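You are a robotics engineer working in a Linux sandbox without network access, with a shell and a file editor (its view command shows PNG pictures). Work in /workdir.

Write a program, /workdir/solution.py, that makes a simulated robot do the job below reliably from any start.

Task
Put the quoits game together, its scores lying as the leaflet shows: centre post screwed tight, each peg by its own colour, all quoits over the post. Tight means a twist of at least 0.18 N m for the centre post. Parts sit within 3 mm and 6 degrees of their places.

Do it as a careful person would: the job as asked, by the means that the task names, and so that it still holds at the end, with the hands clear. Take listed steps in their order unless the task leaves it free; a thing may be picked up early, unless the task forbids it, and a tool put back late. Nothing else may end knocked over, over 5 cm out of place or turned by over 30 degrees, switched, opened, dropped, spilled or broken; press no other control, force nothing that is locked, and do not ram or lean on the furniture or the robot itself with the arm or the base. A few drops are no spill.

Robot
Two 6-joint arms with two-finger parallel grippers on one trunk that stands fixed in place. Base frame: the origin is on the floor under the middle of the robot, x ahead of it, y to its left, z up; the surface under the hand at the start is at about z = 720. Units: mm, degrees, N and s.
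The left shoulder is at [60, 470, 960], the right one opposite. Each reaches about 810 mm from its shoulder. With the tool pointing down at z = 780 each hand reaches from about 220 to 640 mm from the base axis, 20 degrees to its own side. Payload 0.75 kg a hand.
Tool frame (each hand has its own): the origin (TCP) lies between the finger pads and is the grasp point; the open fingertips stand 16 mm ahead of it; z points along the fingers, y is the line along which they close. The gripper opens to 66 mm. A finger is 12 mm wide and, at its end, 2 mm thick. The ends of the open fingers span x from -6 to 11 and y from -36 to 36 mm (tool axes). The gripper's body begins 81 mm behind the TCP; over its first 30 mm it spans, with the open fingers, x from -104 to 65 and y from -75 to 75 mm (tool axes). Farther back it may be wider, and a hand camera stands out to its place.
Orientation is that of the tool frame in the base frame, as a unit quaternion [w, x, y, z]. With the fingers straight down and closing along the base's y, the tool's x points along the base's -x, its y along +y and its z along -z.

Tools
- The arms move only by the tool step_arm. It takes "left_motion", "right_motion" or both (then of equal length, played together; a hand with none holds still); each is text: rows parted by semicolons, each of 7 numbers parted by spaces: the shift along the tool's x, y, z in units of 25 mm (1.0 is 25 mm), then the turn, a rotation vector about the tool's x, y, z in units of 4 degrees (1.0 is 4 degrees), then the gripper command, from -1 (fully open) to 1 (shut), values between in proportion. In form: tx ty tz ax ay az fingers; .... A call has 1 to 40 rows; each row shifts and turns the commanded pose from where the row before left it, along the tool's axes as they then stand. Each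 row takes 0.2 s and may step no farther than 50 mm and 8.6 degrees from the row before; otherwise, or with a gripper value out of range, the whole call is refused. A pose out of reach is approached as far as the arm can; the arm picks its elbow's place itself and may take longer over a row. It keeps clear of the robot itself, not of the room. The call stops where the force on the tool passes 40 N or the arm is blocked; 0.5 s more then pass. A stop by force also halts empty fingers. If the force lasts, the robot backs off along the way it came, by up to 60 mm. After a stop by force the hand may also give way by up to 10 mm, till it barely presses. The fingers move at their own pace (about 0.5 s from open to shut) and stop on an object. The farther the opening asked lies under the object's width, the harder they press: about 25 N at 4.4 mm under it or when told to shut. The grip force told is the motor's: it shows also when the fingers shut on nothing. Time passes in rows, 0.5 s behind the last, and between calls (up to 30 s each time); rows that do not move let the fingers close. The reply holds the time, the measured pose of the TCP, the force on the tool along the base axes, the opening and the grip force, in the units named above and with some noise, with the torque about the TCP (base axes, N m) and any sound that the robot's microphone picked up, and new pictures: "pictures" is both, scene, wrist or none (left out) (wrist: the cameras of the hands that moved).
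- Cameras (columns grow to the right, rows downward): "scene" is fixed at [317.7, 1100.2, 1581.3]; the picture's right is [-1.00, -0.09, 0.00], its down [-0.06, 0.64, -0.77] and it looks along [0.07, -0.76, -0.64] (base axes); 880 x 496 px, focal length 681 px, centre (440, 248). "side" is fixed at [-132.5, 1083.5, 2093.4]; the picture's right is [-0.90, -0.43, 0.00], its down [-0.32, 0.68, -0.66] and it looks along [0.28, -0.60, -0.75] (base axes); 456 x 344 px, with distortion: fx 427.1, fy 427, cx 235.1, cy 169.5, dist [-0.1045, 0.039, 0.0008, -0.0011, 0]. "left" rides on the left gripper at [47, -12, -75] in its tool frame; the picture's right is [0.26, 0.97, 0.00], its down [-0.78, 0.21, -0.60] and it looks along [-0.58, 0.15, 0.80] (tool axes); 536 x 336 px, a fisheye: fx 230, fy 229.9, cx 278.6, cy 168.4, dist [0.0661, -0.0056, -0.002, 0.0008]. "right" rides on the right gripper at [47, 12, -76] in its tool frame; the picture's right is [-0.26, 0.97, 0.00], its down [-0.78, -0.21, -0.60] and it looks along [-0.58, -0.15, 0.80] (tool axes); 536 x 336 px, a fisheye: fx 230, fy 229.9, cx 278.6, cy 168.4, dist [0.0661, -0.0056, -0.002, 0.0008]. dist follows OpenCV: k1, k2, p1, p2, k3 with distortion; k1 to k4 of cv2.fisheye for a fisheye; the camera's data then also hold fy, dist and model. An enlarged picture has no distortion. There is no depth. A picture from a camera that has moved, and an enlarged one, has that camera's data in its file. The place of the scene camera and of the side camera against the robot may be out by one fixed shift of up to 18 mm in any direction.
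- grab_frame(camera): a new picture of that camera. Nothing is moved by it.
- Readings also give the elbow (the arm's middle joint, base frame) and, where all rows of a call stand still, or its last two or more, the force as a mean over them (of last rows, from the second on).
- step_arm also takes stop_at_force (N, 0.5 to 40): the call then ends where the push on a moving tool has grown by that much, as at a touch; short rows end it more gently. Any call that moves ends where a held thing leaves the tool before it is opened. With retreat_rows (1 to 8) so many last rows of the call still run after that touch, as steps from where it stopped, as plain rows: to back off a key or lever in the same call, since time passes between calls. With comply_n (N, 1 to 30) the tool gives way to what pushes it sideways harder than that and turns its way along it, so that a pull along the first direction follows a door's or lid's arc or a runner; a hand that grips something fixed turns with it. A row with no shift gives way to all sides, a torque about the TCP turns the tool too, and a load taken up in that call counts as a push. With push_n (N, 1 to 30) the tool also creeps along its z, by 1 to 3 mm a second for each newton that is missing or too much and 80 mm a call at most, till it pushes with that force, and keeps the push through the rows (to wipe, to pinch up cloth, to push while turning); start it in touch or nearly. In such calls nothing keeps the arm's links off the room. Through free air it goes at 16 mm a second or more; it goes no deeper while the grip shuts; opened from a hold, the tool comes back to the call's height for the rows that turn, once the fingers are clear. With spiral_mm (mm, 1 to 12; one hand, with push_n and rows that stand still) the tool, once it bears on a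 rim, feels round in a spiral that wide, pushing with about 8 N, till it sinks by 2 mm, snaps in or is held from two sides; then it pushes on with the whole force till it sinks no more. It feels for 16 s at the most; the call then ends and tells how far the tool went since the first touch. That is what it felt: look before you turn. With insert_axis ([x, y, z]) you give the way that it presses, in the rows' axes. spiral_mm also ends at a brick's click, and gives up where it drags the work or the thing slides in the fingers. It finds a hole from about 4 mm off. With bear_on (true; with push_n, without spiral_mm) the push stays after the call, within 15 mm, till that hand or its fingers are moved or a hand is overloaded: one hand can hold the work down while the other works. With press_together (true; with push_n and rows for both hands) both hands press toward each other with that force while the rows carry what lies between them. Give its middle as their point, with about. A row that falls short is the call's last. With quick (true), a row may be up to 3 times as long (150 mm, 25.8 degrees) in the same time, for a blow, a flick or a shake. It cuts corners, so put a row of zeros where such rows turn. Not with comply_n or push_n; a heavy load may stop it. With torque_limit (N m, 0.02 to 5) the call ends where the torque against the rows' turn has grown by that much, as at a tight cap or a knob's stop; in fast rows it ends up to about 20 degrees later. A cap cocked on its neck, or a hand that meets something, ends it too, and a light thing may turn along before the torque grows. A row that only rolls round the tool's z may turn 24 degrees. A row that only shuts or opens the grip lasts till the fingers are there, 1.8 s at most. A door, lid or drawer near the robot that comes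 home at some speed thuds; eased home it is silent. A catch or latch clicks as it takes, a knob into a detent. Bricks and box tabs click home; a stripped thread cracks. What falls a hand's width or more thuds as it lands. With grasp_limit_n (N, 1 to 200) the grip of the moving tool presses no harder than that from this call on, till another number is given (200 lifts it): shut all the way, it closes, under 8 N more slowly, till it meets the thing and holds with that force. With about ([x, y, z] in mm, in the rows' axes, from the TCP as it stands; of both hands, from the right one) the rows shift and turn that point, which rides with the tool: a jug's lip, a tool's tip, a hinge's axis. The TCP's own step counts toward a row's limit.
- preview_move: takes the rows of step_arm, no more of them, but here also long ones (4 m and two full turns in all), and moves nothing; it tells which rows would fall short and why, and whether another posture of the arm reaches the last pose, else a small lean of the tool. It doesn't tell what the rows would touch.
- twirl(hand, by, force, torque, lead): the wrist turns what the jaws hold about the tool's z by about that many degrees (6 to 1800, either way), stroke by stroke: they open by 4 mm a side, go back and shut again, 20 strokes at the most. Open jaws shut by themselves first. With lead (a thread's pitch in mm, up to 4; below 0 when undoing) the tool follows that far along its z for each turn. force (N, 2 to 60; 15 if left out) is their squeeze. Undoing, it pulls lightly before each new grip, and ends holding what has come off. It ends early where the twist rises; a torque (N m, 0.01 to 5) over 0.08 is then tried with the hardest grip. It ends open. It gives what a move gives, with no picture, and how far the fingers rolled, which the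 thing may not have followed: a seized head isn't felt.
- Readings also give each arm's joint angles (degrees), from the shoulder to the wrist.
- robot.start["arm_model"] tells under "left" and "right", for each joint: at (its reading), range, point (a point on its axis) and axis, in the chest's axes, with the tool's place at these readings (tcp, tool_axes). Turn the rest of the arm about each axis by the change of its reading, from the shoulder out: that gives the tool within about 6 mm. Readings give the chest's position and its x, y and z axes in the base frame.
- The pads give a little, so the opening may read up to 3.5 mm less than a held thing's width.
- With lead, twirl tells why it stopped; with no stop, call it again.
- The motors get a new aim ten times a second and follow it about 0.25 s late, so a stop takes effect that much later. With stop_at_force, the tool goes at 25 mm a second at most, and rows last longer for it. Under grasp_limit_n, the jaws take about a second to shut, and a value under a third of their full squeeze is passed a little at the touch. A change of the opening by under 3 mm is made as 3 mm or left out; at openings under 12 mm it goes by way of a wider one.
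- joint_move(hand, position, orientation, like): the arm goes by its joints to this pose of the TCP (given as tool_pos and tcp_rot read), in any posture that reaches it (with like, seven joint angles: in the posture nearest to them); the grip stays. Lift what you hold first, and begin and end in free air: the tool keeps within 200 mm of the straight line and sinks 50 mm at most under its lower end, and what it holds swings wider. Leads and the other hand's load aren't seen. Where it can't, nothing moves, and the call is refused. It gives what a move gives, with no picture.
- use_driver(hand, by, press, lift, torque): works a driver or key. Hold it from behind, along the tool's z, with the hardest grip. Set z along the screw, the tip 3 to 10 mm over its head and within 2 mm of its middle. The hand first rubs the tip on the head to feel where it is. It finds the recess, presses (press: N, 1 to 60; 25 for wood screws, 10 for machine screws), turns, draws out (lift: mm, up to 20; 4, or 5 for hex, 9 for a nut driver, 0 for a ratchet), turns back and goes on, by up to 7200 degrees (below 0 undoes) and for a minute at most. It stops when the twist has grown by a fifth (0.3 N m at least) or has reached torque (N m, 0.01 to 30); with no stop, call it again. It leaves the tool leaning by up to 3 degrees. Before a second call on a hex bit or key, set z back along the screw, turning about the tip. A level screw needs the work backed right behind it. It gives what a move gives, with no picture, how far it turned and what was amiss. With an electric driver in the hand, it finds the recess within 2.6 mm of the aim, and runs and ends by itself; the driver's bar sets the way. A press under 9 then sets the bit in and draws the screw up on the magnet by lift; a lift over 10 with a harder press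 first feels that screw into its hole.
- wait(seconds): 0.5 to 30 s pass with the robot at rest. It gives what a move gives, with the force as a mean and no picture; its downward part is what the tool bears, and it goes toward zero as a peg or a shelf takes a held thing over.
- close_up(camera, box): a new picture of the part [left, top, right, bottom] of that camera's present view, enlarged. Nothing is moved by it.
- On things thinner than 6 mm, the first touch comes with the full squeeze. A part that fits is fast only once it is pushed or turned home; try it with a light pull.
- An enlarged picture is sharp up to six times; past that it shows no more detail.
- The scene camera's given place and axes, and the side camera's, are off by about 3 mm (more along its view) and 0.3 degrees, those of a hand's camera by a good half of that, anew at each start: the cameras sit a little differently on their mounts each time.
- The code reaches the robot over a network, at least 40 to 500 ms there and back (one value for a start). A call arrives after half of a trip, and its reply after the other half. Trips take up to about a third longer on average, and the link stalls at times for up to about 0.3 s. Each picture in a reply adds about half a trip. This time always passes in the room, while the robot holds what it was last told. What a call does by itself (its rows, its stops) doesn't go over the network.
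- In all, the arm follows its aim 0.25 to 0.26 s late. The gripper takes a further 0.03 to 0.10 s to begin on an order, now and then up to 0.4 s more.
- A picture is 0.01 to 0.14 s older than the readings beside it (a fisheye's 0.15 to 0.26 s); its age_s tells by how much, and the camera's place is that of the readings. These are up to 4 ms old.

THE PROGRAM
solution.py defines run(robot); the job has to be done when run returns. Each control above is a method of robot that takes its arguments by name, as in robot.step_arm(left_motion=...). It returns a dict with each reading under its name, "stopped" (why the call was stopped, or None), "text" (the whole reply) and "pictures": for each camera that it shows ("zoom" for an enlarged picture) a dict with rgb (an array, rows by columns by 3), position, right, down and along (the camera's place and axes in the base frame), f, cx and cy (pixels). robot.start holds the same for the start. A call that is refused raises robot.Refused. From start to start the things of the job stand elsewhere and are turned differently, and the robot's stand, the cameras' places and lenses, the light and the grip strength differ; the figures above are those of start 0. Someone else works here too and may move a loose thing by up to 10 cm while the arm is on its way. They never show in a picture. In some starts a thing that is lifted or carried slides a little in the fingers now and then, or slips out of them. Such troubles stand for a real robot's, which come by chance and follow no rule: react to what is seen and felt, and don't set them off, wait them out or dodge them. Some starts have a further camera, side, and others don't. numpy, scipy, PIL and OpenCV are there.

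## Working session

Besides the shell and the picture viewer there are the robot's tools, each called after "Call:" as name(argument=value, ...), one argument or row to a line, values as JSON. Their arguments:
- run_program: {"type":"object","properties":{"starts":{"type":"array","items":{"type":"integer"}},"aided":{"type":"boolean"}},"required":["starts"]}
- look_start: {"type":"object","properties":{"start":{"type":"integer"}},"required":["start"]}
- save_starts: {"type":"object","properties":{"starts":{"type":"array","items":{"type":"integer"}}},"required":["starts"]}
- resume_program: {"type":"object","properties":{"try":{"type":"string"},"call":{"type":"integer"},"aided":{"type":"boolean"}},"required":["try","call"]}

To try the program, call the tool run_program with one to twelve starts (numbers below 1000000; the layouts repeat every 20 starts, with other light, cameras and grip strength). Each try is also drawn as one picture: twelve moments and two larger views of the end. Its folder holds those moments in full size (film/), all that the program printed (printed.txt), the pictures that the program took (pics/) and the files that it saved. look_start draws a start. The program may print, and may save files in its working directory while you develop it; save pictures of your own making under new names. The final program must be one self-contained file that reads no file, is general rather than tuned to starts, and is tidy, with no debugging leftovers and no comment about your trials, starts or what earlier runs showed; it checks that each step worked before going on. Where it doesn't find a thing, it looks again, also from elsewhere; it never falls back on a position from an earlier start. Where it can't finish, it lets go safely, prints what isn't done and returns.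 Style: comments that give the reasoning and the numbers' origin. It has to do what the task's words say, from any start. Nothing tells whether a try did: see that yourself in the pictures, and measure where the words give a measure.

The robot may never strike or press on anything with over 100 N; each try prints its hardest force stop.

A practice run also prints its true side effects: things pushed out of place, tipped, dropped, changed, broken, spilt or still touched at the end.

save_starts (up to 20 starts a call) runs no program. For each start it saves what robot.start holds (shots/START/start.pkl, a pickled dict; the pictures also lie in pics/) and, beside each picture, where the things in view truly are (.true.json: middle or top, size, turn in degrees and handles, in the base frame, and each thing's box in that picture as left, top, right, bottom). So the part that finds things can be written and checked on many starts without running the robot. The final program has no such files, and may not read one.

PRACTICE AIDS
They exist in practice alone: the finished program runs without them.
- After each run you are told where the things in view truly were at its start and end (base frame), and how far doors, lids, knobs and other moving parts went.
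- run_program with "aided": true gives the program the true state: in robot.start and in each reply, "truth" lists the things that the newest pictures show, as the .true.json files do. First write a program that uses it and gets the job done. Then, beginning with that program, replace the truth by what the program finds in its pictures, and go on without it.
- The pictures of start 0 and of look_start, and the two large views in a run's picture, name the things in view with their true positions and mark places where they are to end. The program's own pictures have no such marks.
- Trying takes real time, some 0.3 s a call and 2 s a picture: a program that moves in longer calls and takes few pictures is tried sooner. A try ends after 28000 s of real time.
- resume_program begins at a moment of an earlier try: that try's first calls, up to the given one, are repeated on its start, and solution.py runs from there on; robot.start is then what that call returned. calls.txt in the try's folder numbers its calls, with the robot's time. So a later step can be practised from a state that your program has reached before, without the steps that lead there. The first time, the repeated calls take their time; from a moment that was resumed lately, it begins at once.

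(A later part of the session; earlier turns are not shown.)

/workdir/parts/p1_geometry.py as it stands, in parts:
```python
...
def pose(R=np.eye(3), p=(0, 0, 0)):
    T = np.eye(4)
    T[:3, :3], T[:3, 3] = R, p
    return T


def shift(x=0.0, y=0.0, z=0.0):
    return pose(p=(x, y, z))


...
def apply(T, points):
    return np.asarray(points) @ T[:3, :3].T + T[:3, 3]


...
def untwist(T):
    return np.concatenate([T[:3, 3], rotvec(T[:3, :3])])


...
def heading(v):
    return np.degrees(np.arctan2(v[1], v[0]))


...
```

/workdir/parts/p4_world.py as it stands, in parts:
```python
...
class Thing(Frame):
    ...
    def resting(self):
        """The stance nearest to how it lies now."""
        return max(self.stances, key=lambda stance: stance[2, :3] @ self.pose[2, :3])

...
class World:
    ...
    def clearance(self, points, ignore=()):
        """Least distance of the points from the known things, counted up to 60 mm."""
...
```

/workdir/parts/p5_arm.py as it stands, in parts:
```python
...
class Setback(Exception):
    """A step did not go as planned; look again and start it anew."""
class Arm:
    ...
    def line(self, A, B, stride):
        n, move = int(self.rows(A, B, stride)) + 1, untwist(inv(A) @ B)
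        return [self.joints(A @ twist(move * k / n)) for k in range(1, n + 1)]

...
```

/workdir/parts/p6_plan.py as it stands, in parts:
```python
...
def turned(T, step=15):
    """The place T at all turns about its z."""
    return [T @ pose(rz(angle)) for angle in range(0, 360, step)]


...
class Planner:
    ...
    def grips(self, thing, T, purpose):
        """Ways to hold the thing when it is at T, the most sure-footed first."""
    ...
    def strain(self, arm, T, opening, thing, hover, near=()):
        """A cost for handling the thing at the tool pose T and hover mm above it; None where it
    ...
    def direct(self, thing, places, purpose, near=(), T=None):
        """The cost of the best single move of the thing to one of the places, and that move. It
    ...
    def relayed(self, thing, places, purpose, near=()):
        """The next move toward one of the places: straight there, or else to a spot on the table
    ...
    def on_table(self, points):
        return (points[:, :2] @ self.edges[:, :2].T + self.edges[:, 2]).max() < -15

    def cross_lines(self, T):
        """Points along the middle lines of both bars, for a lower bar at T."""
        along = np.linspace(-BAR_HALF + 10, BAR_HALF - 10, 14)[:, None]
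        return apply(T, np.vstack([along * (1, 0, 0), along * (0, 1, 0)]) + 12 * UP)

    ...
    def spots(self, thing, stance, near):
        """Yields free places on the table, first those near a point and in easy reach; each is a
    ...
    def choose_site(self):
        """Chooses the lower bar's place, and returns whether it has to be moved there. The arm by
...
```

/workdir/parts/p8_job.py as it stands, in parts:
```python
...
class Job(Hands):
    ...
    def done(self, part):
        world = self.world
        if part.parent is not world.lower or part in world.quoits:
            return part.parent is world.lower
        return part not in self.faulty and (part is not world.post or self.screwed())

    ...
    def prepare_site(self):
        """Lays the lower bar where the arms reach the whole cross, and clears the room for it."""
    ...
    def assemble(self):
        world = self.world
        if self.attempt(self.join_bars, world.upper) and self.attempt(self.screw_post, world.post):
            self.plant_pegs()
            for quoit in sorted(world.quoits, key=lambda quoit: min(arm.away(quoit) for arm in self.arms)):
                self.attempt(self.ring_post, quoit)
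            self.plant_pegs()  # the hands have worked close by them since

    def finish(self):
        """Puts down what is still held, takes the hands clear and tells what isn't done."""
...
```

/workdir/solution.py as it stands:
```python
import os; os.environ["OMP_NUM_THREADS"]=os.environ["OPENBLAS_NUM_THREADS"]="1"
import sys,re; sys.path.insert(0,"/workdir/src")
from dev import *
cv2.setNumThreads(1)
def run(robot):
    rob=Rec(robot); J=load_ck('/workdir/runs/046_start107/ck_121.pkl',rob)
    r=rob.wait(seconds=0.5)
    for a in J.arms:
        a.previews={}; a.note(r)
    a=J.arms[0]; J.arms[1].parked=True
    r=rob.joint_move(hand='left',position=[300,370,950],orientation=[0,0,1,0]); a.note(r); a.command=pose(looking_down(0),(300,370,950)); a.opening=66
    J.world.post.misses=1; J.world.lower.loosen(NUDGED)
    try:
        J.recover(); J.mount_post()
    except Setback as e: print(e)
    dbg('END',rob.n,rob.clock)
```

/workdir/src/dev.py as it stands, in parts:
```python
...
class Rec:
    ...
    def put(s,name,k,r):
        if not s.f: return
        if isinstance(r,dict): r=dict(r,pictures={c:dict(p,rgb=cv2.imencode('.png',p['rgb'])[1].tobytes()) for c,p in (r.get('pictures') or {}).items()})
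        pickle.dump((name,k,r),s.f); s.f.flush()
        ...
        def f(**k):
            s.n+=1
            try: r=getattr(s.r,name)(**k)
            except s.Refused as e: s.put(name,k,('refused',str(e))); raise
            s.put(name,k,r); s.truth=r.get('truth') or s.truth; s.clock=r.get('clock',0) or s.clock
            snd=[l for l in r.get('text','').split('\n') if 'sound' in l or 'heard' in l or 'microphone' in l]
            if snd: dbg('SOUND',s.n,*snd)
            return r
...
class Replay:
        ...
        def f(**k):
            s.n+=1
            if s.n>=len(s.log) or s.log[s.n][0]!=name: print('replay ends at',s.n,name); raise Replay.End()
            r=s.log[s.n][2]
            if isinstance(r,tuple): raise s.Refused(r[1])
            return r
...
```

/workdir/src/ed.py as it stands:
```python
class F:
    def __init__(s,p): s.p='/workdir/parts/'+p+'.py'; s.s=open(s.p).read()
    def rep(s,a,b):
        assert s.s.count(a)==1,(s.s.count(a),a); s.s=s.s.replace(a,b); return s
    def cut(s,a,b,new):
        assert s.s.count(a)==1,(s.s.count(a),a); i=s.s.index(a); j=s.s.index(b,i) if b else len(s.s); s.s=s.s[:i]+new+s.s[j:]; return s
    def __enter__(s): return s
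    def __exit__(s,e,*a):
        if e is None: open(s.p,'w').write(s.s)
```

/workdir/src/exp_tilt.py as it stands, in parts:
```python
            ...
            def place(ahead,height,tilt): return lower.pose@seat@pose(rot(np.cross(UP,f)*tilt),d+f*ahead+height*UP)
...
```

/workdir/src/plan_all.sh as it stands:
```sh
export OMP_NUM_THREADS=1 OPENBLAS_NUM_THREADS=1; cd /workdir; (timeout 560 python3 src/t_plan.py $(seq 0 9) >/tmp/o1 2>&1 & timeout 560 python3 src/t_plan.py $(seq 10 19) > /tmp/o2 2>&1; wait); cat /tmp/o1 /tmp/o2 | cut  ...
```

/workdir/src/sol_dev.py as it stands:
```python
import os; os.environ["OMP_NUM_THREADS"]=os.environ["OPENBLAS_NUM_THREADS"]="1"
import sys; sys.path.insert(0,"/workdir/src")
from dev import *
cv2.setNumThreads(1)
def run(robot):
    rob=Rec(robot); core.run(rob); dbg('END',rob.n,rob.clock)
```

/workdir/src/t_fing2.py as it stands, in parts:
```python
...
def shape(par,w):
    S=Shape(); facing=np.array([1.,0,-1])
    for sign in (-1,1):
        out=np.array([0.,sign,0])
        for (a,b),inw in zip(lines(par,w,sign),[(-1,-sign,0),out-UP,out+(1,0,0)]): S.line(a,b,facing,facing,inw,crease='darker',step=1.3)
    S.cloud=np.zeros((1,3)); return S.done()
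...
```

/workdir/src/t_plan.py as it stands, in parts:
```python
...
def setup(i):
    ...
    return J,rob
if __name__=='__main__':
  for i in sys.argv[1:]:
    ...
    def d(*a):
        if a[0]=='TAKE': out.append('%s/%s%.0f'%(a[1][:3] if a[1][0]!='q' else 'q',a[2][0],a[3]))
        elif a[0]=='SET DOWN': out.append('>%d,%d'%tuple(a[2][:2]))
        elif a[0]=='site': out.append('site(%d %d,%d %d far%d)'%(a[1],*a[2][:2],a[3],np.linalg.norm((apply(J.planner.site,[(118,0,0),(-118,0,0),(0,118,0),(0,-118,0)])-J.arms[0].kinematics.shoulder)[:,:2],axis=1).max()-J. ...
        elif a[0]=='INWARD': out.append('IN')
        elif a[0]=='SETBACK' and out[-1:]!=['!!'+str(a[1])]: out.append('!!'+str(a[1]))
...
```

```bash
cd /workdir && grep -E "preview|TAKE|SETBACK|INWARD" runs/051_start107/dbg.txt | cut -c1-110 | head -30; cat > /tmp/t.py <<'EOF'
import sys; sys.path.insert(0,'/workdir/src')
from t_plan import *
J,rob=setup('19'); W=J.world; P=J.planner; J.prepare_site(); pickle.dump(0,open('/tmp/x','wb'))
def draw(J,extra=()):
    im=np.full((600,1300,3),255,'u1'); f=lambda p:(int(650-p[1]),int(750-p[0]))
    for x in range(170,750,10):
        for y in range(-640,640,10):
            if P.on_table(np.array([[x,y,0.]])): cv2.circle(im,f((x,y)),1,(255,200,150),-1)
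    for t in W.things:
        for p in apply(t.pose,t.shape.cloud): cv2.circle(im,f(p),2,(0,0,0),-1)
    for p in P.cross_lines(P.site): cv2.circle(im,f(p),3,(0,0,255),-1)
    for T,c in extra: cv2.line(im,f(apply(T,(-140,0,0))),f(apply(T,(140,0,0))),c)
    return im
up=W.upper; place=[W.lower.pose@J.seats[up]]; print(up.pose[:3,3],heading(up.pose[:,0]))
for arm in J.arms:
    print(arm.hand,[(round(g.cost),untwist(g.tool)[[0,4]].round().tolist()) for g in P.grips(up,place[0],'fit') if P.strain(arm,place[0]@g.tool,g.opening,up,45) is not None])
ex=[]
for vs in itertools.islice(P.spots(up,up.resting(),(up.pose[:3,3]+place[0][:3,3])/2),300):
    for T in vs:
        a=P.direct(up,[T],'carry')[0]; b=P.direct(up,place,'fit',(),T)[0]
        ex.append((T,(0,200,0) if b<99 else (200,0,0) if a<99 else (180,180,180)))
        if b<99: print(T[:2,3].round(),round(heading(T[:,0])),round(a,1),round(b,1))
cv2.imwrite('/workdir/v/l19.png',cv2.resize(draw(J,ex),None,fx=.7,fy=.7,interpolation=cv2.INTER_AREA))
EOF
cd /tmp && OMP_NUM_THREADS=1 python3 /tmp/t.py | head -30 | cut -c1-400
```

```text
   preview [211.83 376.08 739.76] ['7', '8', '9']
   preview [212.02 379.13 741.06] ['7', '8', '9']
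   preview [210.13 349.36 739.75] ['7', '8', '9']
   preview [210.44 354.35 739.76] ['7', '8', '9']
   preview [210.25 351.3  741.05] ['7', '8', '9']
   preview [213.55 403.09 739.51] ['7', '8', '9']
   preview [210.32 352.4  741.05] ['7', '8', '9']
   preview [213.02 376.01 740.69] ['7', '8', '9']
   preview [213.13 377.76 741.95] []
   preview [300.75 364.71 742.2 ] []
   preview [211.72 374.31 739.5 ] ['7', '8', '9']
   preview [210.01 347.58 739.49] ['7', '8', '9']
   preview [213.85 407.91 741.07] ['7', '8', '9']
   preview [212.92 374.42 740.4 ] ['7', '8', '9']
   preview [211.32 349.28 740.68] ['7', '8', '9']
   preview [214.75 403.2  740.41] ['7', '8', '9']
   preview [211.22 347.69 740.39] ['7', '8', '9']
   preview [211.53 352.51 741.94] ['7', '8', '9']
   preview [213.11 377.43 741.61] ['7', '8', '9']
   preview [214.94 406.21 741.62] ['7', '8', '9']
   preview [211.41 350.71 741.6 ] ['7', '8', '9']
   preview [212.15 381.07 739.77] ['7', '8', '9']
   preview [215.17 409.78 740.7 ] ['7']
   preview [214.96 406.54 741.96] []
   preview [309.99 333.33 742.21] []
   preview [215.27 411.36 740.41] []
   preview [312.4  329.14 740.66] []
   preview [210.56 356.12 739.5 ] ['7', '8', '9']
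   preview [213.34 381.   740.69] ['7', '8', '9']
   preview [297.02 356.31 742.2 ] []
[ 450.   -150.    719.06] -149.99999970222618
left [(2, [-47.0, 0.0]), (3, [-45.0, -0.0]), (3, [-48.0, 0.0]), (3, [48.0, -168.0]), (4, [-63.0, 0.0]), (5, [-61.0, -0.0]), (5, [64.0, -168.0]), (5, [-43.0, -0.0]), (6, [-40.0, -168.0]), (6, [40.0, 0.0]), (7, [-59.0, -0.0]), (10, [-54.0, -156.0]), (10, [54.0, 0.0]), (14, [41.0, 0.0]), (15, [43.0, -0.0]), (16, [57.0, 0.0]), (17, [-56.0, -168.0]), (17, [59.0, -0.0]), (17, [56.0, 0.0])]
right []
[390. 360.] 120 inf 4.1
[390. 360.] -60 inf 5.6
[420. 360.] 90 inf 4.2
[360. 360.] 120 inf 4.4
[360. 360.] -60 inf 5.9
[450. 360.] 60 inf 4.6
[450. 360.] -120 inf 3.9
[420. 390.] 0 inf 5.9
[420. 390.] 180 inf 3.7
[450. 390.] 0 inf 5.6
[450. 390.] 30 inf 5.1
[450. 390.] 180 inf 6.4
[450. 390.] -150 inf 3.8
[480. 390.] 0 inf 5.3
[480. 390.] 30 inf 5.0
[480. 390.] 180 inf 8.4
[480. 390.] -150 inf 4.3
[510. 390.] 0 inf 5.0
[510. 390.] 30 inf 6.1
[510. 390.] 180 inf 6.5
[510. 390.] -150 inf 3.8
[540. 390.] 0 inf 6.5
[540. 390.] 180 inf 4.0
[420. 420.] 0 inf 6.1
[420. 420.] 30 inf 5.5
[420. 420.] 180 inf 3.8
[420. 420.] -150 inf 3.9
```

View /workdir/v/l19.png

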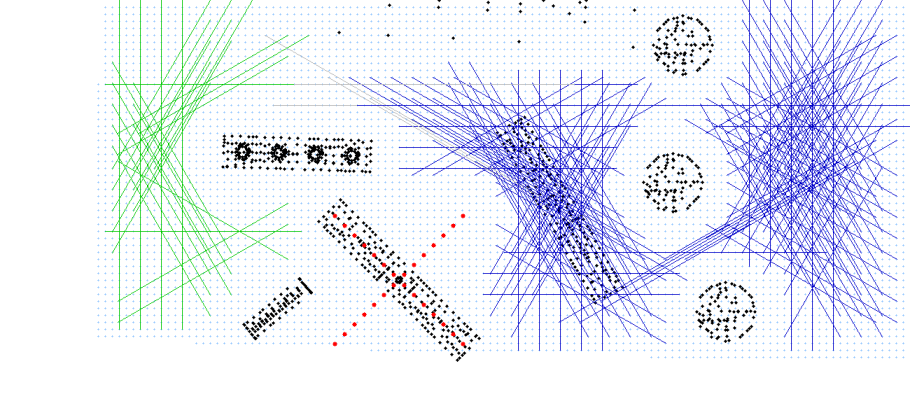

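```bash
cd /workdir && cat > /tmp/e.py <<'EOF'
import sys; sys.path.insert(0,'/workdir/src')
from ed import F
with F('p6_plan') as f:
    f.cut('''        best = np.inf, False
''',None,'''        if not rated:
            raise Setback("there is no room for the cross")
        options = []
        for cost, moving, place in sorted(rated, key=lambda entry: entry[0])[:12]:
            for T in turned(place, 90) if moving else [place]:
                handling = [self.direct(upper, [T @ pose(rz(90))], "fit", loose, upper.pose)[0],
                            self.direct(lower, [T], "carry", loose)[0] if moving else 0]
                total = cost + np.minimum(handling, 12).sum() / 4  # 12: by way of the table
                options.append((total, handling[0] < np.inf, moving, T))
        options.sort(key=lambda option: option[0])
        # On a crowded table there may be no spot by which to relay the upper bar. That takes long
        # to find out, so it is tried for the best few only.
        for rank, (_, at_once, moving, self.site) in enumerate(options):
            if at_once or (rank < 4 and self.relayed(upper, [self.site @ pose(rz(90))], "fit", loose)):
                return moving
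        _, _, moving, self.site = options[0]
        return moving
''')
with F('p8_job') as f:
    f.rep('''        for _ in range(3):
            moving = planner.choose_site()''','''        for _ in range(4):
            moving = planner.choose_site()''')
EOF
python3 /tmp/e.py; bash src/plan_all.sh | sed 's/red\/l0 blu\/l0 gre\/l0 yel\/l0//; s/site(0[^)]*)//; s/ q\/.* / /' | cut -c1-220
```

```text
0 52s pv5 site(1 409,200 -179 far-65) low/l1 >410,200  upp/l7 cen/l1 >449,390 cen/l0  ok
1 46s pv19 site(1 409,160 -75 far-36) low/l2 >410,160  upp/l7 cen/l1 IN >330,210 cen/l0  ok
2 15s pv32 site(1 349,80 -44 far-2) low/l1 >350,80  upp/l5 cen/l1 IN >390,210 cen/l0  ok
3 17s pv23 site(1 349,79 -44 far-2) cen/l0 >375,295 low/l5 >350,79  upp/r3 cen/l0 >390,218 cen/l0 IN >360,239 cen/l0  ok
4 17s pv44 site(1 349,120 135 far-33) low/l1 >350,120  upp/r3 cen/l3 >255,325 cen/l1 IN >359,270 cen/l0  ok
5 30s pv42 site(1 409,159 0 far-44) ok
6 15s pv19 site(1 369,80 -179 far-10) low/l1 >370,80  upp/r3 cen/l0 >390,329 cen/l0  ok
7 36s pv62 site(1 349,79 -135 far-2) upp/r0 >389,-119 low/l1 >350,79  upp/r5 >510,0 upp/l3 cen/l5 >300,381 cen/l0 IN >330,299 cen/l0  ok
8 16s pv20 site(1 349,79 -45 far-2) upp/r2 >479,-330 low/l1 >350,80  upp/r3 cen/l0 IN >360,240 cen/l0  ok
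9 58s pv6 site(1 410,239 44 far-70) cen/l0 >494,64 low/l2 >409,240  upp/r11 >420,-90 upp/l5 cen/l1 IN >420,60 cen/l0  ok
10 17s pv17 site(1 349,99 134 far-18) cen/l0 >394,344 low/l1 >350,100  upp/r5 cen/l0 >419,248 cen/l0 IN >359,240 cen/l0  ok
11 17s pv12 site(1 369,100 45 far-5) upp/l0 >450,420 low/l2 >370,99  upp/l2 cen/l0 >390,218 cen/l0 IN >360,210 cen/l0  ok
12 16s pv14 site(1 349,79 -44 far-2) low/l1 >350,80  upp/r3 cen/l1 IN >360,239 cen/l0  ok
13 14s pv28 site(1 350,99 -44 far-18) low/l1 >350,100  upp/r3 cen/l0 IN >360,300 cen/l0  ok
14 17s pv32 site(1 329,79 -44 far-15) low/l1 >330,80  upp/r4 cen/l0 IN >330,300 cen/l0  ok
15 15s pv15 site(1 389,80 0 far0) cen/l0 >274,14 low/r7 >390,79  upp/r3 cen/r1 >300,150 cen/l0  ok
16 18s pv8 site(1 349,80 135 far-2) upp/l0 >539,180 low/l1 >350,80  upp/l2 cen/l0 >359,218 cen/l0 IN >360,240 cen/l0  ok
17 14s pv13  upp/l4 cen/l1 >360,278 cen/l0 IN >360,300 cen/l0  ok
18 12s pv4 site(1 369,100 -44 far-5) low/l1 >370,100  upp/r7 cen/l1 >360,239 cen/l0  ok
19 31s pv27 site(1 349,79 45 far-2) upp/r16 >450,-150 low/l1 >350,80 site(1 349,79 -45 far-2) low/l1 >350,80  upp/r4 cen/l0 >360,188 cen/l0 IN >330,210 cen/l0  ok
```

```bash
cd /workdir && cat > src/t_mc.py <<'EOF'
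# dry runs on shuffled layouts
import sys; sys.path.insert(0,'/workdir/src')
from t_plan import *
def shuffle(J,seed):
    W,P=J.world,J.planner; rng=np.random.default_rng(seed)
    for t in [W.lower,W.upper,W.post,*W.quoits]:
        for _ in range(200):
            d=rz(rng.uniform(0,360))[:,0]*rng.uniform(0,100); m=apply(t.local,t.shape.middle)*(1,1,0)
            L=shift(*(m+d))@pose(rz(rng.uniform(0,360)))@shift(*-m)@t.local; pts=apply(W.table.pose@L,t.shape.cloud)
            c=m+d
            if W.clearance(pts,[t])>12 and P.on_table(pts+0.3*(c-pts)) and c[0]>215 and pts[:,0].min()>180 and min(np.linalg.norm((c-a.kinematics.shoulder)[:2]) for a in J.arms)<(690 if t in W.quoits else 660): t.put(W.table,L,NUDGED); break
def one(seed):
    J,rob=setup(str(seed%20)); shuffle(J,seed); out=[]
    def d(*a):
        if a[0]=='TAKE': out.append('%s/%s%.0f'%(a[1][:3] if a[1][0]!='q' else 'q',a[2][0],a[3]))
        elif a[0]=='SET DOWN': out.append('>%d,%d'%tuple(a[2][:2]))
        elif a[0]=='site': out.append('site(%d %d,%d %d)'%(a[1],*a[2][:2],a[3]))
        elif a[0]=='SETBACK' and '!!'+str(a[1]) not in out: out.append('!!'+str(a[1]))
    core.dbg=d; core.print=lambda *a:0; t0=time.time()
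    try: J.assemble(); J.finish()
    except Exception: traceback.print_exc()
    print(seed,'UNDONE' if not all(J.done(t) for t in J.world.kit[1:]) else 'ok','%.0fs'%(time.time()-t0),' '.join(out),flush=True)
    return J
def draw(J,extra=(),f0='/workdir/v/map.png'):
    W,P=J.world,J.planner; im=np.full((600,1300,3),255,'u1'); f=lambda p:(int(650-p[1]),int(750-p[0]))
    for x in range(170,750,10):
        for y in range(-640,640,10):
            if P.on_table(np.array([[x,y,0.]])): cv2.circle(im,f((x,y)),1,(255,200,150),-1)
    for t in W.things:
        for p in apply(t.pose,t.shape.cloud): cv2.circle(im,f(p),2,(0,0,0),-1)
        cv2.putText(im,t.name[:5],f(t.pose[:3,3]),0,.7,(0,0,255),2) if 'peg' not in t.name else 0
    if P.site is not None:
        for p in P.cross_lines(P.site): cv2.circle(im,f(p),3,(0,0,255),-1)
    im=cv2.resize(im,None,fx=.5,fy=.5,interpolation=cv2.INTER_AREA); cv2.imwrite(f0,im); return im
if __name__=='__main__':
    for s in sys.argv[1:]:
        J=one(int(s))
        if not all(J.done(t) for t in J.world.kit[1:]): draw(J,f0='/workdir/v/mc%s.png'%s)
EOF
cp src/sol_dev.py solution.py; mkdir -p /tmp/mc; cd /tmp/mc; OMP_NUM_THREADS=1 OPENBLAS_NUM_THREADS=1 nohup nice python3 /workdir/src/t_mc.py $(seq 1000 1079) > /tmp/mc/o1 2>&1 &
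```

```text
(no output)
```

Call:
run_program(
  starts=[112,113,114,115,116,117,118,119,86,87,82,84],
  aided=true,
)

```text
start 112: the program ran to its end; ended at 1096 s after 555 calls; force stops 0; side effects: none; picture: runs/052_start112/film.png
truly, at the start (base frame, mm): lower cross bar middle [447.0, 28.0, 739.0], turned -84.0 degrees; upper cross bar middle [507.0, -174.0, 732.0], turned 5.0 degrees; red quoit peg middle [490.0, 323.0, 772.0], turned -85.0 degrees; blue quoit peg middle [482.0, 427.0, 772.0], turned -85.0 degrees; green quoit peg middle [494.0, 272.0, 772.0], turned -85.0 degrees; yellow quoit peg middle [486.0, 375.0, 772.0], turned -85.0 degrees; rope quoit middle [355.0, -401.0, 727.0], turned 86.0 degrees; rope quoit middle [506.0, -289.0, 727.0], turned -72.0 degrees; rope quoit middle [699.0, -355.0, 727.0], turned -119.0 degrees; centre post middle [340.0, 274.0, 733.0], turned 94.0 degrees; leaflet middle [753.0, 94.0, 853.0], turned -88.0 degrees
truly, at the end (base frame, mm): lower cross bar middle [349.0, 82.0, 739.0], turned -49.0 degrees; upper cross bar middle [349.0, 82.0, 732.0], turned 42.0 degrees; red quoit peg middle [270.0, 171.0, 770.0], turned 17.0 degrees; blue quoit peg middle [427.0, -6.0, 770.0], turned -120.0 degrees; green quoit peg middle [436.0, 162.0, 770.0], turned -13.0 degrees; yellow quoit peg middle [262.0, 3.0, 770.0], turned 136.0 degrees; rope quoit middle [348.0, 82.0, 751.0], turned -127.0 degrees; rope quoit middle [347.0, 83.0, 765.0], turned 30.0 degrees; rope quoit middle [349.0, 81.0, 779.0], turned -78.0 degrees; centre post middle [349.0, 82.0, 795.0], turned 58.0 degrees
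upper bar: the lower bar is not where it was
yellow peg: the lower bar is not where it was
The post took a twist of about 0.32 N m.
The game is put together.

start 113: the program ran to its end; ended at 1245 s after 619 calls; force stops 0; side effects: none; picture: runs/052_start113/film.png
truly, at the start (base frame, mm): lower cross bar middle [353.0, 237.0, 739.0], turned -11.0 degrees; upper cross bar middle [358.0, -66.0, 732.0], turned 2.0 degrees; red quoit peg middle [491.0, 403.0, 772.0], turned -91.0 degrees; blue quoit peg middle [493.0, 507.0, 772.0], turned -91.0 degrees; green quoit peg middle [490.0, 351.0, 772.0], turned -91.0 degrees; yellow quoit peg middle [492.0, 455.0, 772.0], turned -91.0 degrees; rope quoit middle [295.0, -252.0, 727.0], turned 0.0 degrees; rope quoit middle [417.0, -264.0, 727.0], turned -22.0 degrees; rope quoit middle [561.0, -226.0, 727.0], turned -95.0 degrees; centre post middle [335.0, 429.0, 733.0], turned -96.0 degrees; leaflet middle [644.0, 110.0, 853.0], turned -99.0 degrees
truly, at the end (base frame, mm): lower cross bar middle [344.0, 114.0, 739.0], turned 131.0 degrees; upper cross bar middle [344.0, 114.0, 732.0], turned -139.0 degrees; red quoit peg middle [421.0, 25.0, 770.0], turned -141.0 degrees; blue quoit peg middle [266.0, 203.0, 770.0], turned 54.0 degrees; green quoit peg middle [255.0, 37.0, 770.0], turned 130.0 degrees; yellow quoit peg middle [433.0, 191.0, 770.0], turned 145.0 degrees; rope quoit middle [343.0, 116.0, 751.0], turned 131.0 degrees; rope quoit middle [343.0, 114.0, 765.0], turned -56.0 degrees; rope quoit middle [343.0, 113.0, 779.0], turned -99.0 degrees; centre post middle [344.0, 114.0, 795.0], turned -79.0 degrees
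The post took a twist of about 0.28 N m.
The game is put together.

start 114: the program ran to its end; ended at 1299 s after 654 calls; force stops 0; side effects: none; picture: runs/052_start114/film.png
truly, at the start (base frame, mm): lower cross bar middle [310.0, 72.0, 739.0], turned -132.0 degrees; upper cross bar middle [400.0, -109.0, 732.0], turned -177.0 degrees; red quoit peg middle [431.0, 327.0, 772.0], turned -90.0 degrees; blue quoit peg middle [432.0, 431.0, 772.0], turned -90.0 degrees; green quoit peg middle [431.0, 275.0, 772.0], turned -90.0 degrees; yellow quoit peg middle [432.0, 379.0, 772.0], turned -90.0 degrees; rope quoit middle [230.0, -339.0, 727.0], turned -148.0 degrees; rope quoit middle [360.0, -223.0, 727.0], turned 179.0 degrees; rope quoit middle [493.0, -222.0, 727.0], turned 160.0 degrees; centre post middle [273.0, 370.0, 733.0], turned 109.0 degrees; leaflet middle [597.0, 183.0, 853.0], turned -93.0 degrees
truly, at the end (base frame, mm): lower cross bar middle [321.0, 97.0, 739.0], turned -56.0 degrees; upper cross bar middle [321.0, 97.0, 732.0], turned 34.0 degrees; red quoit peg middle [255.0, 195.0, 770.0], turned -146.0 degrees; blue quoit peg middle [387.0, 0.0, 770.0], turned 48.0 degrees; green quoit peg middle [419.0, 164.0, 770.0], turned 171.0 degrees; yellow quoit peg middle [223.0, 31.0, 770.0], turned -56.0 degrees; rope quoit middle [321.0, 98.0, 751.0], turned 98.0 degrees; rope quoit middle [322.0, 96.0, 765.0], turned 123.0 degrees; rope quoit middle [320.0, 96.0, 779.0], turned -106.0 degrees; centre post middle [321.0, 97.0, 795.0], turned 49.0 degrees
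The post took a twist of about 0.27 N m.
The game is put together.

start 115: the program ran to its end; ended at 1277 s after 603 calls; force stops 0; side effects: none; picture: runs/052_start115/film.png
truly, at the start (base frame, mm): lower cross bar middle [546.0, -23.0, 739.0], turned 88.0 degrees; upper cross bar middle [459.0, -223.0, 732.0], turned -177.0 degrees; red quoit peg middle [510.0, 234.0, 772.0], turned -89.0 degrees; blue quoit peg middle [508.0, 338.0, 772.0], turned -89.0 degrees; green quoit peg middle [511.0, 182.0, 772.0], turned -89.0 degrees; yellow quoit peg middle [509.0, 286.0, 772.0], turned -89.0 degrees; rope quoit middle [325.0, -463.0, 727.0], turned 33.0 degrees; rope quoit middle [336.0, -326.0, 727.0], turned -77.0 degrees; rope quoit middle [488.0, -370.0, 727.0], turned 106.0 degrees; centre post middle [379.0, 98.0, 733.0], turned -138.0 degrees
truly, at the end (base frame, mm): lower cross bar middle [384.0, 83.0, 739.0], turned -2.0 degrees; upper cross bar middle [384.0, 83.0, 732.0], turned 89.0 degrees; red quoit peg middle [266.0, 87.0, 770.0], turned 30.0 degrees; blue quoit peg middle [502.0, 79.0, 770.0], turned -32.0 degrees; green quoit peg middle [387.0, 201.0, 770.0], turned -15.0 degrees; yellow quoit peg middle [381.0, -35.0, 770.0], turned -165.0 degrees; rope quoit middle [385.0, 83.0, 751.0], turned -29.0 degrees; rope quoit middle [385.0, 82.0, 765.0], turned 55.0 degrees; rope quoit middle [384.0, 85.0, 779.0], turned -137.0 degrees; centre post middle [384.0, 83.0, 795.0], turned 31.0 degrees; ant moat middle [397.0, 888.0, 731.0], turned -89.0 degrees
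The post took a twist of about 0.30 N m.
The game is put together.

start 116: the program ran to its end; ended at 1269 s after 630 calls; force stops 0; side effects: none; picture: runs/052_start116/film.png
truly, at the start (base frame, mm): lower cross bar middle [294.0, 91.0, 739.0], turned 102.0 degrees; upper cross bar middle [497.0, 146.0, 732.0], turned -142.0 degrees; red quoit peg middle [493.0, 359.0, 772.0], turned -84.0 degrees; blue quoit peg middle [483.0, 462.0, 772.0], turned -84.0 degrees; green quoit peg middle [499.0, 307.0, 772.0], turned -84.0 degrees; yellow quoit peg middle [488.0, 410.0, 772.0], turned -84.0 degrees; rope quoit middle [309.0, -131.0, 727.0], turned 8.0 degrees; rope quoit middle [509.0, -386.0, 727.0], turned 39.0 degrees; rope quoit middle [656.0, -200.0, 727.0], turned 93.0 degrees; centre post middle [403.0, 302.0, 733.0], turned 176.0 degrees
truly, at the end (base frame, mm): lower cross bar middle [346.0, 88.0, 739.0], turned 133.0 degrees; upper cross bar middle [346.0, 88.0, 732.0], turned -136.0 degrees; red quoit peg middle [427.0, 2.0, 770.0], turned -101.0 degrees; blue quoit peg middle [265.0, 173.0, 770.0], turned -146.0 degrees; green quoit peg middle [262.0, 5.0, 770.0], turned 140.0 degrees; yellow quoit peg middle [430.0, 170.0, 770.0], turned -27.0 degrees; rope quoit middle [347.0, 86.0, 751.0], turned -70.0 degrees; rope quoit middle [347.0, 86.0, 765.0], turned 158.0 degrees; rope quoit middle [347.0, 86.0, 779.0], turned 120.0 degrees; centre post middle [346.0, 88.0, 795.0], turned -98.0 degrees
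upper bar: the upper bar is not where it was
The post took a twist of about 0.30 N m.
The game is put together.

start 117: the program ran to its end; ended at 1061 s after 528 calls; force stops 0; side effects: none; picture: runs/052_start117/film.png
truly, at the start (base frame, mm): lower cross bar middle [357.0, 94.0, 739.0], turned -123.0 degrees; upper cross bar middle [517.0, 183.0, 732.0], turned 101.0 degrees; red quoit peg middle [479.0, 434.0, 772.0], turned -84.0 degrees; blue quoit peg middle [469.0, 538.0, 772.0], turned -84.0 degrees; green quoit peg middle [484.0, 383.0, 772.0], turned -84.0 degrees; yellow quoit peg middle [474.0, 486.0, 772.0], turned -84.0 degrees; rope quoit middle [327.0, -257.0, 727.0], turned 20.0 degrees; rope quoit middle [500.0, -274.0, 727.0], turned -166.0 degrees; rope quoit middle [633.0, -174.0, 727.0], turned -62.0 degrees; centre post middle [292.0, 388.0, 733.0], turned -4.0 degrees; leaflet middle [717.0, 268.0, 853.0], turned -80.0 degrees
truly, at the end (base frame, mm): lower cross bar middle [359.0, 95.0, 739.0], turned -125.0 degrees; upper cross bar middle [359.0, 95.0, 732.0], turned -34.0 degrees; red quoit peg middle [426.0, 192.0, 770.0], turned -135.0 degrees; blue quoit peg middle [291.0, -2.0, 770.0], turned -147.0 degrees; green quoit peg middle [456.0, 29.0, 770.0], turned -29.0 degrees; yellow quoit peg middle [261.0, 162.0, 770.0], turned 142.0 degrees; rope quoit middle [358.0, 94.0, 751.0], turned -60.0 degrees; rope quoit middle [358.0, 95.0, 765.0], turned 160.0 degrees; rope quoit middle [357.0, 96.0, 779.0], turned -36.0 degrees; centre post middle [359.0, 95.0, 795.0], turned -52.0 degrees
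The post took a twist of about 0.27 N m.
The game is put together.

start 118: the program ran to its end; ended at 1118 s after 510 calls; force stops 0; side effects: none; picture: runs/052_start118/film.png
truly, at the start (base frame, mm): lower cross bar middle [449.0, 293.0, 739.0], turned -81.0 degrees; upper cross bar middle [575.0, -49.0, 732.0], turned 90.0 degrees; red quoit peg middle [539.0, 342.0, 772.0], turned -90.0 degrees; blue quoit peg middle [539.0, 446.0, 772.0], turned -90.0 degrees; green quoit peg middle [539.0, 290.0, 772.0], turned -90.0 degrees; yellow quoit peg middle [539.0, 394.0, 772.0], turned -90.0 degrees; rope quoit middle [391.0, -344.0, 727.0], turned 36.0 degrees; rope quoit middle [393.0, -40.0, 727.0], turned 94.0 degrees; rope quoit middle [658.0, -282.0, 727.0], turned -71.0 degrees; centre post middle [342.0, 284.0, 733.0], turned -57.0 degrees; leaflet middle [742.0, 112.0, 853.0], turned -92.0 degrees
truly, at the end (base frame, mm): lower cross bar middle [368.0, 110.0, 739.0], turned -45.0 degrees; upper cross bar middle [367.0, 110.0, 732.0], turned 45.0 degrees; red quoit peg middle [285.0, 194.0, 770.0], turned -136.0 degrees; blue quoit peg middle [451.0, 27.0, 770.0], turned -122.0 degrees; green quoit peg middle [451.0, 194.0, 770.0], turned 164.0 degrees; yellow quoit peg middle [284.0, 27.0, 770.0], turned 134.0 degrees; rope quoit middle [368.0, 111.0, 751.0], turned 171.0 degrees; rope quoit middle [368.0, 110.0, 765.0], turned 3.0 degrees; rope quoit middle [368.0, 112.0, 779.0], turned -40.0 degrees; centre post middle [368.0, 110.0, 795.0], turned 137.0 degrees
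The post took a twist of about 0.27 N m.
The game is put together.

start 119: the program ran to its end; ended at 1330 s after 685 calls; force stops 0; side effects: none; picture: runs/052_start119/film.png
truly, at the start (base frame, mm): lower cross bar middle [334.0, 7.0, 739.0], turned 80.0 degrees; upper cross bar middle [566.0, -75.0, 732.0], turned 128.0 degrees; red quoit peg middle [534.0, 199.0, 772.0], turned -92.0 degrees; blue quoit peg middle [537.0, 303.0, 772.0], turned -92.0 degrees; green quoit peg middle [532.0, 147.0, 772.0], turned -92.0 degrees; yellow quoit peg middle [535.0, 251.0, 772.0], turned -92.0 degrees; rope quoit middle [307.0, -387.0, 727.0], turned 36.0 degrees; rope quoit middle [491.0, -312.0, 727.0], turned -134.0 degrees; rope quoit middle [687.0, -326.0, 727.0], turned 97.0 degrees; centre post middle [313.0, 253.0, 733.0], turned -51.0 degrees
truly, at the end (base frame, mm): lower cross bar middle [325.0, 93.0, 739.0], turned 134.0 degrees; upper cross bar middle [325.0, 93.0, 732.0], turned -136.0 degrees; red quoit peg middle [406.0, 9.0, 771.0], turned -139.0 degrees; green quoit peg middle [240.0, 11.0, 770.0], turned -44.0 degrees; yellow quoit peg middle [410.0, 174.0, 770.0], turned -17.0 degrees; rope quoit middle [324.0, 92.0, 751.0], turned -147.0 degrees; rope quoit middle [322.0, 91.0, 765.0], turned -167.0 degrees; rope quoit middle [324.0, 92.0, 779.0], turned 140.0 degrees; centre post middle [325.0, 93.0, 795.0], turned -46.0 degrees; ant moat middle [456.0, 858.0, 731.0], turned -92.0 degrees
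centre post: the left arm stopped: stopped in row 7 (left hand): the held thing left the tool; the commanded pose is now the measured one
quoit 2: the lower bar is not where it was
The post took a twist of about 0.33 N m.
The game is put together.

start 86: the program ran to its end; ended at 1034 s after 541 calls; force stops 0; side effects: none; picture: runs/052_start86/film.png
truly, at the start (base frame, mm): lower cross bar middle [383.0, 53.0, 739.0], turned 39.0 degrees; upper cross bar middle [419.0, -133.0, 732.0], turned 23.0 degrees; red quoit peg middle [458.0, 265.0, 772.0], turned -86.0 degrees; blue quoit peg middle [452.0, 368.0, 772.0], turned -86.0 degrees; green quoit peg middle [462.0, 213.0, 772.0], turned -86.0 degrees; yellow quoit peg middle [455.0, 316.0, 772.0], turned -86.0 degrees; rope quoit middle [298.0, -322.0, 727.0], turned -102.0 degrees; rope quoit middle [435.0, -350.0, 727.0], turned -40.0 degrees; rope quoit middle [716.0, -301.0, 727.0], turned 42.0 degrees; centre post middle [357.0, 279.0, 733.0], turned 11.0 degrees
truly, at the end (base frame, mm): lower cross bar middle [361.0, 87.0, 739.0], turned 179.0 degrees; upper cross bar middle [361.0, 87.0, 732.0], turned -90.0 degrees; red quoit peg middle [478.0, 85.0, 770.0], turned 33.0 degrees; blue quoit peg middle [242.0, 89.0, 770.0], turned -163.0 degrees; green quoit peg middle [360.0, -31.0, 770.0], turned 179.0 degrees; yellow quoit peg middle [361.0, 206.0, 770.0], turned -30.0 degrees; rope quoit middle [361.0, 87.0, 751.0], turned 165.0 degrees; rope quoit middle [361.0, 86.0, 765.0], turned -87.0 degrees; rope quoit middle [361.0, 87.0, 779.0], turned 56.0 degrees; centre post middle [361.0, 87.0, 795.0], turned 104.0 degrees
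The post took a twist of about 0.33 N m.
The game is put together.

start 87: the program ran to its end; ended at 1580 s after 755 calls; force stops 0; side effects: none; picture: runs/052_start87/film.png
truly, at the start (base frame, mm): lower cross bar middle [322.0, 168.0, 739.0], turned -7.0 degrees; upper cross bar middle [372.0, -4.0, 732.0], turned 47.0 degrees; red quoit peg middle [435.0, 339.0, 772.0], turned -87.0 degrees; blue quoit peg middle [430.0, 443.0, 772.0], turned -87.0 degrees; green quoit peg middle [438.0, 287.0, 772.0], turned -87.0 degrees; yellow quoit peg middle [433.0, 391.0, 772.0], turned -87.0 degrees; rope quoit middle [254.0, -284.0, 727.0], turned 118.0 degrees; rope quoit middle [410.0, -262.0, 727.0], turned -109.0 degrees; rope quoit middle [698.0, -220.0, 727.0], turned 17.0 degrees; centre post middle [220.0, 328.0, 733.0], turned 85.0 degrees; leaflet middle [655.0, 144.0, 853.0], turned -89.0 degrees
truly, at the end (base frame, mm): lower cross bar middle [350.0, 87.0, 739.0], turned 133.0 degrees; upper cross bar middle [350.0, 87.0, 732.0], turned -137.0 degrees; red quoit peg middle [430.0, 1.0, 770.0], turned 62.0 degrees; blue quoit peg middle [269.0, 173.0, 770.0], turned 16.0 degrees; green quoit peg middle [264.0, 6.0, 770.0], turned 151.0 degrees; yellow quoit peg middle [436.0, 167.0, 770.0], turned -31.0 degrees; rope quoit middle [350.0, 83.0, 751.0], turned 12.0 degrees; rope quoit middle [350.0, 87.0, 765.0], turned -7.0 degrees; rope quoit middle [350.0, 88.0, 779.0], turned 73.0 degrees; centre post middle [350.0, 87.0, 795.0], turned 64.0 degrees
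upper bar: the bars don't go together
The post took a twist of about 0.33 N m.
The game is put together.

start 82: the program ran to its end; ended at 1217 s after 603 calls; force stops 0; side effects: none; picture: runs/052_start82/film.png
truly, at the start (base frame, mm): lower cross bar middle [362.0, 70.0, 739.0], turned -100.0 degrees; upper cross bar middle [583.0, 70.0, 732.0], turned -83.0 degrees; red quoit peg middle [539.0, 367.0, 772.0], turned -90.0 degrees; blue quoit peg middle [540.0, 471.0, 772.0], turned -90.0 degrees; green quoit peg middle [539.0, 315.0, 772.0], turned -90.0 degrees; yellow quoit peg middle [540.0, 419.0, 772.0], turned -90.0 degrees; rope quoit middle [319.0, -220.0, 727.0], turned 108.0 degrees; rope quoit middle [483.0, -191.0, 727.0], turned 55.0 degrees; rope quoit middle [636.0, -292.0, 727.0], turned 161.0 degrees; centre post middle [330.0, 311.0, 733.0], turned -77.0 degrees; leaflet middle [773.0, 111.0, 853.0], turned -88.0 degrees
truly, at the end (base frame, mm): lower cross bar middle [353.0, 84.0, 739.0], turned -44.0 degrees; upper cross bar middle [354.0, 84.0, 732.0], turned 46.0 degrees; red quoit peg middle [269.0, 167.0, 770.0], turned 31.0 degrees; blue quoit peg middle [438.0, 1.0, 770.0], turned -124.0 degrees; green quoit peg middle [436.0, 168.0, 770.0], turned -31.0 degrees; yellow quoit peg middle [271.0, 0.0, 770.0], turned 121.0 degrees; rope quoit middle [351.0, 78.0, 751.0], turned -146.0 degrees; rope quoit middle [353.0, 83.0, 765.0], turned 26.0 degrees; rope quoit middle [352.0, 84.0, 779.0], turned 176.0 degrees; centre post middle [353.0, 84.0, 795.0], turned 85.0 degrees
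upper bar: the left arm stopped: stopped in row 7 (left hand): the held thing left the tool; the commanded pose is now the measured one
The post took a twist of about 0.33 N m.
The game is put together.

start 84: the program ran to its end; ended at 1479 s after 677 calls; force stops 0; side effects: none; picture: runs/052_start84/film.png
truly, at the start (base frame, mm): lower cross bar middle [347.0, 73.0, 739.0], turned -169.0 degrees; upper cross bar middle [354.0, -65.0, 732.0], turned 8.0 degrees; red quoit peg middle [350.0, 436.0, 772.0], turned -83.0 degrees; blue quoit peg middle [338.0, 539.0, 772.0], turned -83.0 degrees; green quoit peg middle [356.0, 384.0, 772.0], turned -83.0 degrees; yellow quoit peg middle [344.0, 487.0, 772.0], turned -83.0 degrees; rope quoit middle [225.0, -282.0, 727.0], turned -31.0 degrees; rope quoit middle [352.0, -216.0, 727.0], turned -42.0 degrees; rope quoit middle [651.0, -110.0, 727.0], turned -34.0 degrees; centre post middle [267.0, 270.0, 733.0], turned -44.0 degrees; leaflet middle [626.0, 228.0, 853.0], turned -84.0 degrees
truly, at the end (base frame, mm): lower cross bar middle [342.0, 128.0, 739.0], turned 131.0 degrees; upper cross bar middle [342.0, 128.0, 732.0], turned -138.0 degrees; red quoit peg middle [419.0, 39.0, 770.0], turned -147.0 degrees; blue quoit peg middle [265.0, 217.0, 770.0], turned -117.0 degrees; green quoit peg middle [254.0, 50.0, 770.0], turned 140.0 degrees; yellow quoit peg middle [430.0, 207.0, 770.0], turned -26.0 degrees; rope quoit middle [342.0, 129.0, 751.0], turned -139.0 degrees; rope quoit middle [341.0, 129.0, 765.0], turned 75.0 degrees; rope quoit middle [341.0, 126.0, 779.0], turned -2.0 degrees; centre post middle [342.0, 128.0, 795.0], turned -82.0 degrees
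upper bar: the upper bar is not where it was
The post took a twist of about 0.31 N m.
The game is put together.
```

```bash
cd /workdir; ls; wc /tmp/mc/o1; grep -c . /tmp/mc/o1; grep -E "UNDONE|!!" /tmp/mc/o1 | head -30; tail -5 /tmp/mc/o1; ps aux | grep t_mc | head
```

```text
final.py
final_045.py
parts
parts_bak1
parts_bak2
parts_bak3
parts_bak4
parts_bak5
pics
runs
shots
solution.py
src
start0
sv
v
   80  1936 12457 /tmp/mc/o1
80
1047 UNDONE 38s site(1 349,79 -44) upp/r0 >389,-150 low/l1 >350,79 site(0 349,79 -44) upp/r3 cen/l5 !!no clear way for the left arm cen/l5 cen/l5 cen/l5 cen/l5 cen/l5 cen/l5 cen/l5
1075 ok 16s site(1 369,80 0) cen/l0 >300,231 low/r4 >370,79 site(0 369,80 0) upp/r3 cen/l1 >450,179 cen/l0 red/l0 blu/l0 gre/l0 yel/l0 q/r2 q/r2 q/r2
1076 ok 13s site(1 349,80 135) upp/l1 >510,90 low/l1 >350,80 site(0 349,80 44) upp/l3 cen/l1 >420,240 cen/l0 red/l0 blu/l0 gre/l0 yel/l0 q/r2 q/r2 q/r2
1077 ok 9s site(0 363,91 -39) upp/l3 cen/l1 >330,329 cen/l0 red/l0 blu/l0 gre/l0 yel/l0 q/r2 q/r2 q/r2
1078 ok 13s site(1 389,80 0) low/l1 >390,80 site(0 389,80 0) upp/r5 cen/l1 >450,299 cen/l0 red/l0 blu/l0 gre/l0 yel/l0 q/r2 q/l0 q/r2
1079 ok 12s site(1 349,79 -45) low/l1 >350,80 site(0 349,79 -45) upp/r3 cen/l0 >330,210 cen/l0 red/l0 blu/l0 gre/l0 yel/l0 q/r2 q/r2 q/r2
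agent    11970  0.0  0.0   4320  2688 ?        S    11:44   0:00 grep t_mc
```

```bash
cd /workdir; python3 src/t_end.py 52; cat src/t_end.py
```

```text
tart112  r 0 t0 (-0.1 t1.1)  b 0 t0 (0.3 t0.6)  g 0 t0 (0.2 t0.9)  y 0 t0 (-3.9 t1.8)
tart113  r 0 t1 (0.3 t0.9)  b 0 t0 (0.1 t0.9)  g 0 t1 (-2.7 t1.7)  y 0 t0 (0.4 t1.8)
tart114  r 0 t0 (0.6 t0.3)  b 0 t0 (-0.0 t0.7)  g 0 t0 (0.7 t0.5)  y 0 t0 (-2.3 t2.5)
tart115  r 0 t0 (-0.8 t1.9)  b 0 t0 (0.8 t0.2)  g 0 t0 (0.3 t0.5)  y 0 t0 (-0.0 t1.5)
tart116  r 0 t0 (0.5 t0.2)  b 0 t0 (-0.1 t1.3)  g 0 t0 (-5.0 t1.7)  y 0 t0 (-0.5 t2.2)
tart117  r 0 t1 (0.6 t1.1)  b 0 t0 (-1.4 t0.7)  g 0 t0 (0.1 t0.7)  y 0 t0 (0.4 t1.0)
tart118  r 0 t0 (-0.0 t1.1)  b 0 t0 (0.2 t0.4)  g 0 t0 (-0.2 t0.4)  y 0 t0 (0.8 t0.7)
tart119  r 1 t2 (0.8 t2.3)  b 0 t0 (0.1 t0.8)  g 0 t0 (-1.9 t1.8)  y 0 t0 (-0.8 t0.3)
start82  r 0 t0 (-0.5 t1.6)  b 0 t0 (0.4 t0.3)  g 0 t0 (0.1 t0.4)  y 0 t0 (-0.2 t1.0)
start84  r 0 t0 (0.5 t0.5)  b 0 t0 (0.1 t0.6)  g 0 t0 (-5.6 t2.0)  y 0 t0 (0.3 t1.5)
start86  r 0 t0 (1.3 t0.4)  b 0 t0 (-0.5 t2.3)  g 0 t0 (0.7 t0.5)  y 0 t0 (0.2 t0.7)
start87  r 0 t0 (0.3 t0.6)  b 0 t0 (0.0 t0.7)  g 0 t0 (-2.5 t1.8)  y 0 t0 (-0.0 t1.4)
import sys,re,glob
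for d in sorted(glob.glob('/workdir/runs/%03d_start*'%int(sys.argv[1]))):
    T={};I={}
    for l in open(d+'/dbg.txt'):
        w=l.replace('[',' ').replace(']',' ').replace(',',' ').split()
        if not w: continue
        if w[0]=='TRUE' and 'peg' in w: T[w[1]]=(float(w[6])-770,float(w[10]))
        if w[0]=='INSPECT' and 'peg' in w: I[w[1]]=(float(w[5]),(float(w[6])**2+float(w[7])**2)**.5)
    print(d[-7:],*['%s %d t%d (%.1f t%.1f)'%(c[0],*T.get(c,(-9,-9)),*I[c]) for c in I],sep='  ')
```

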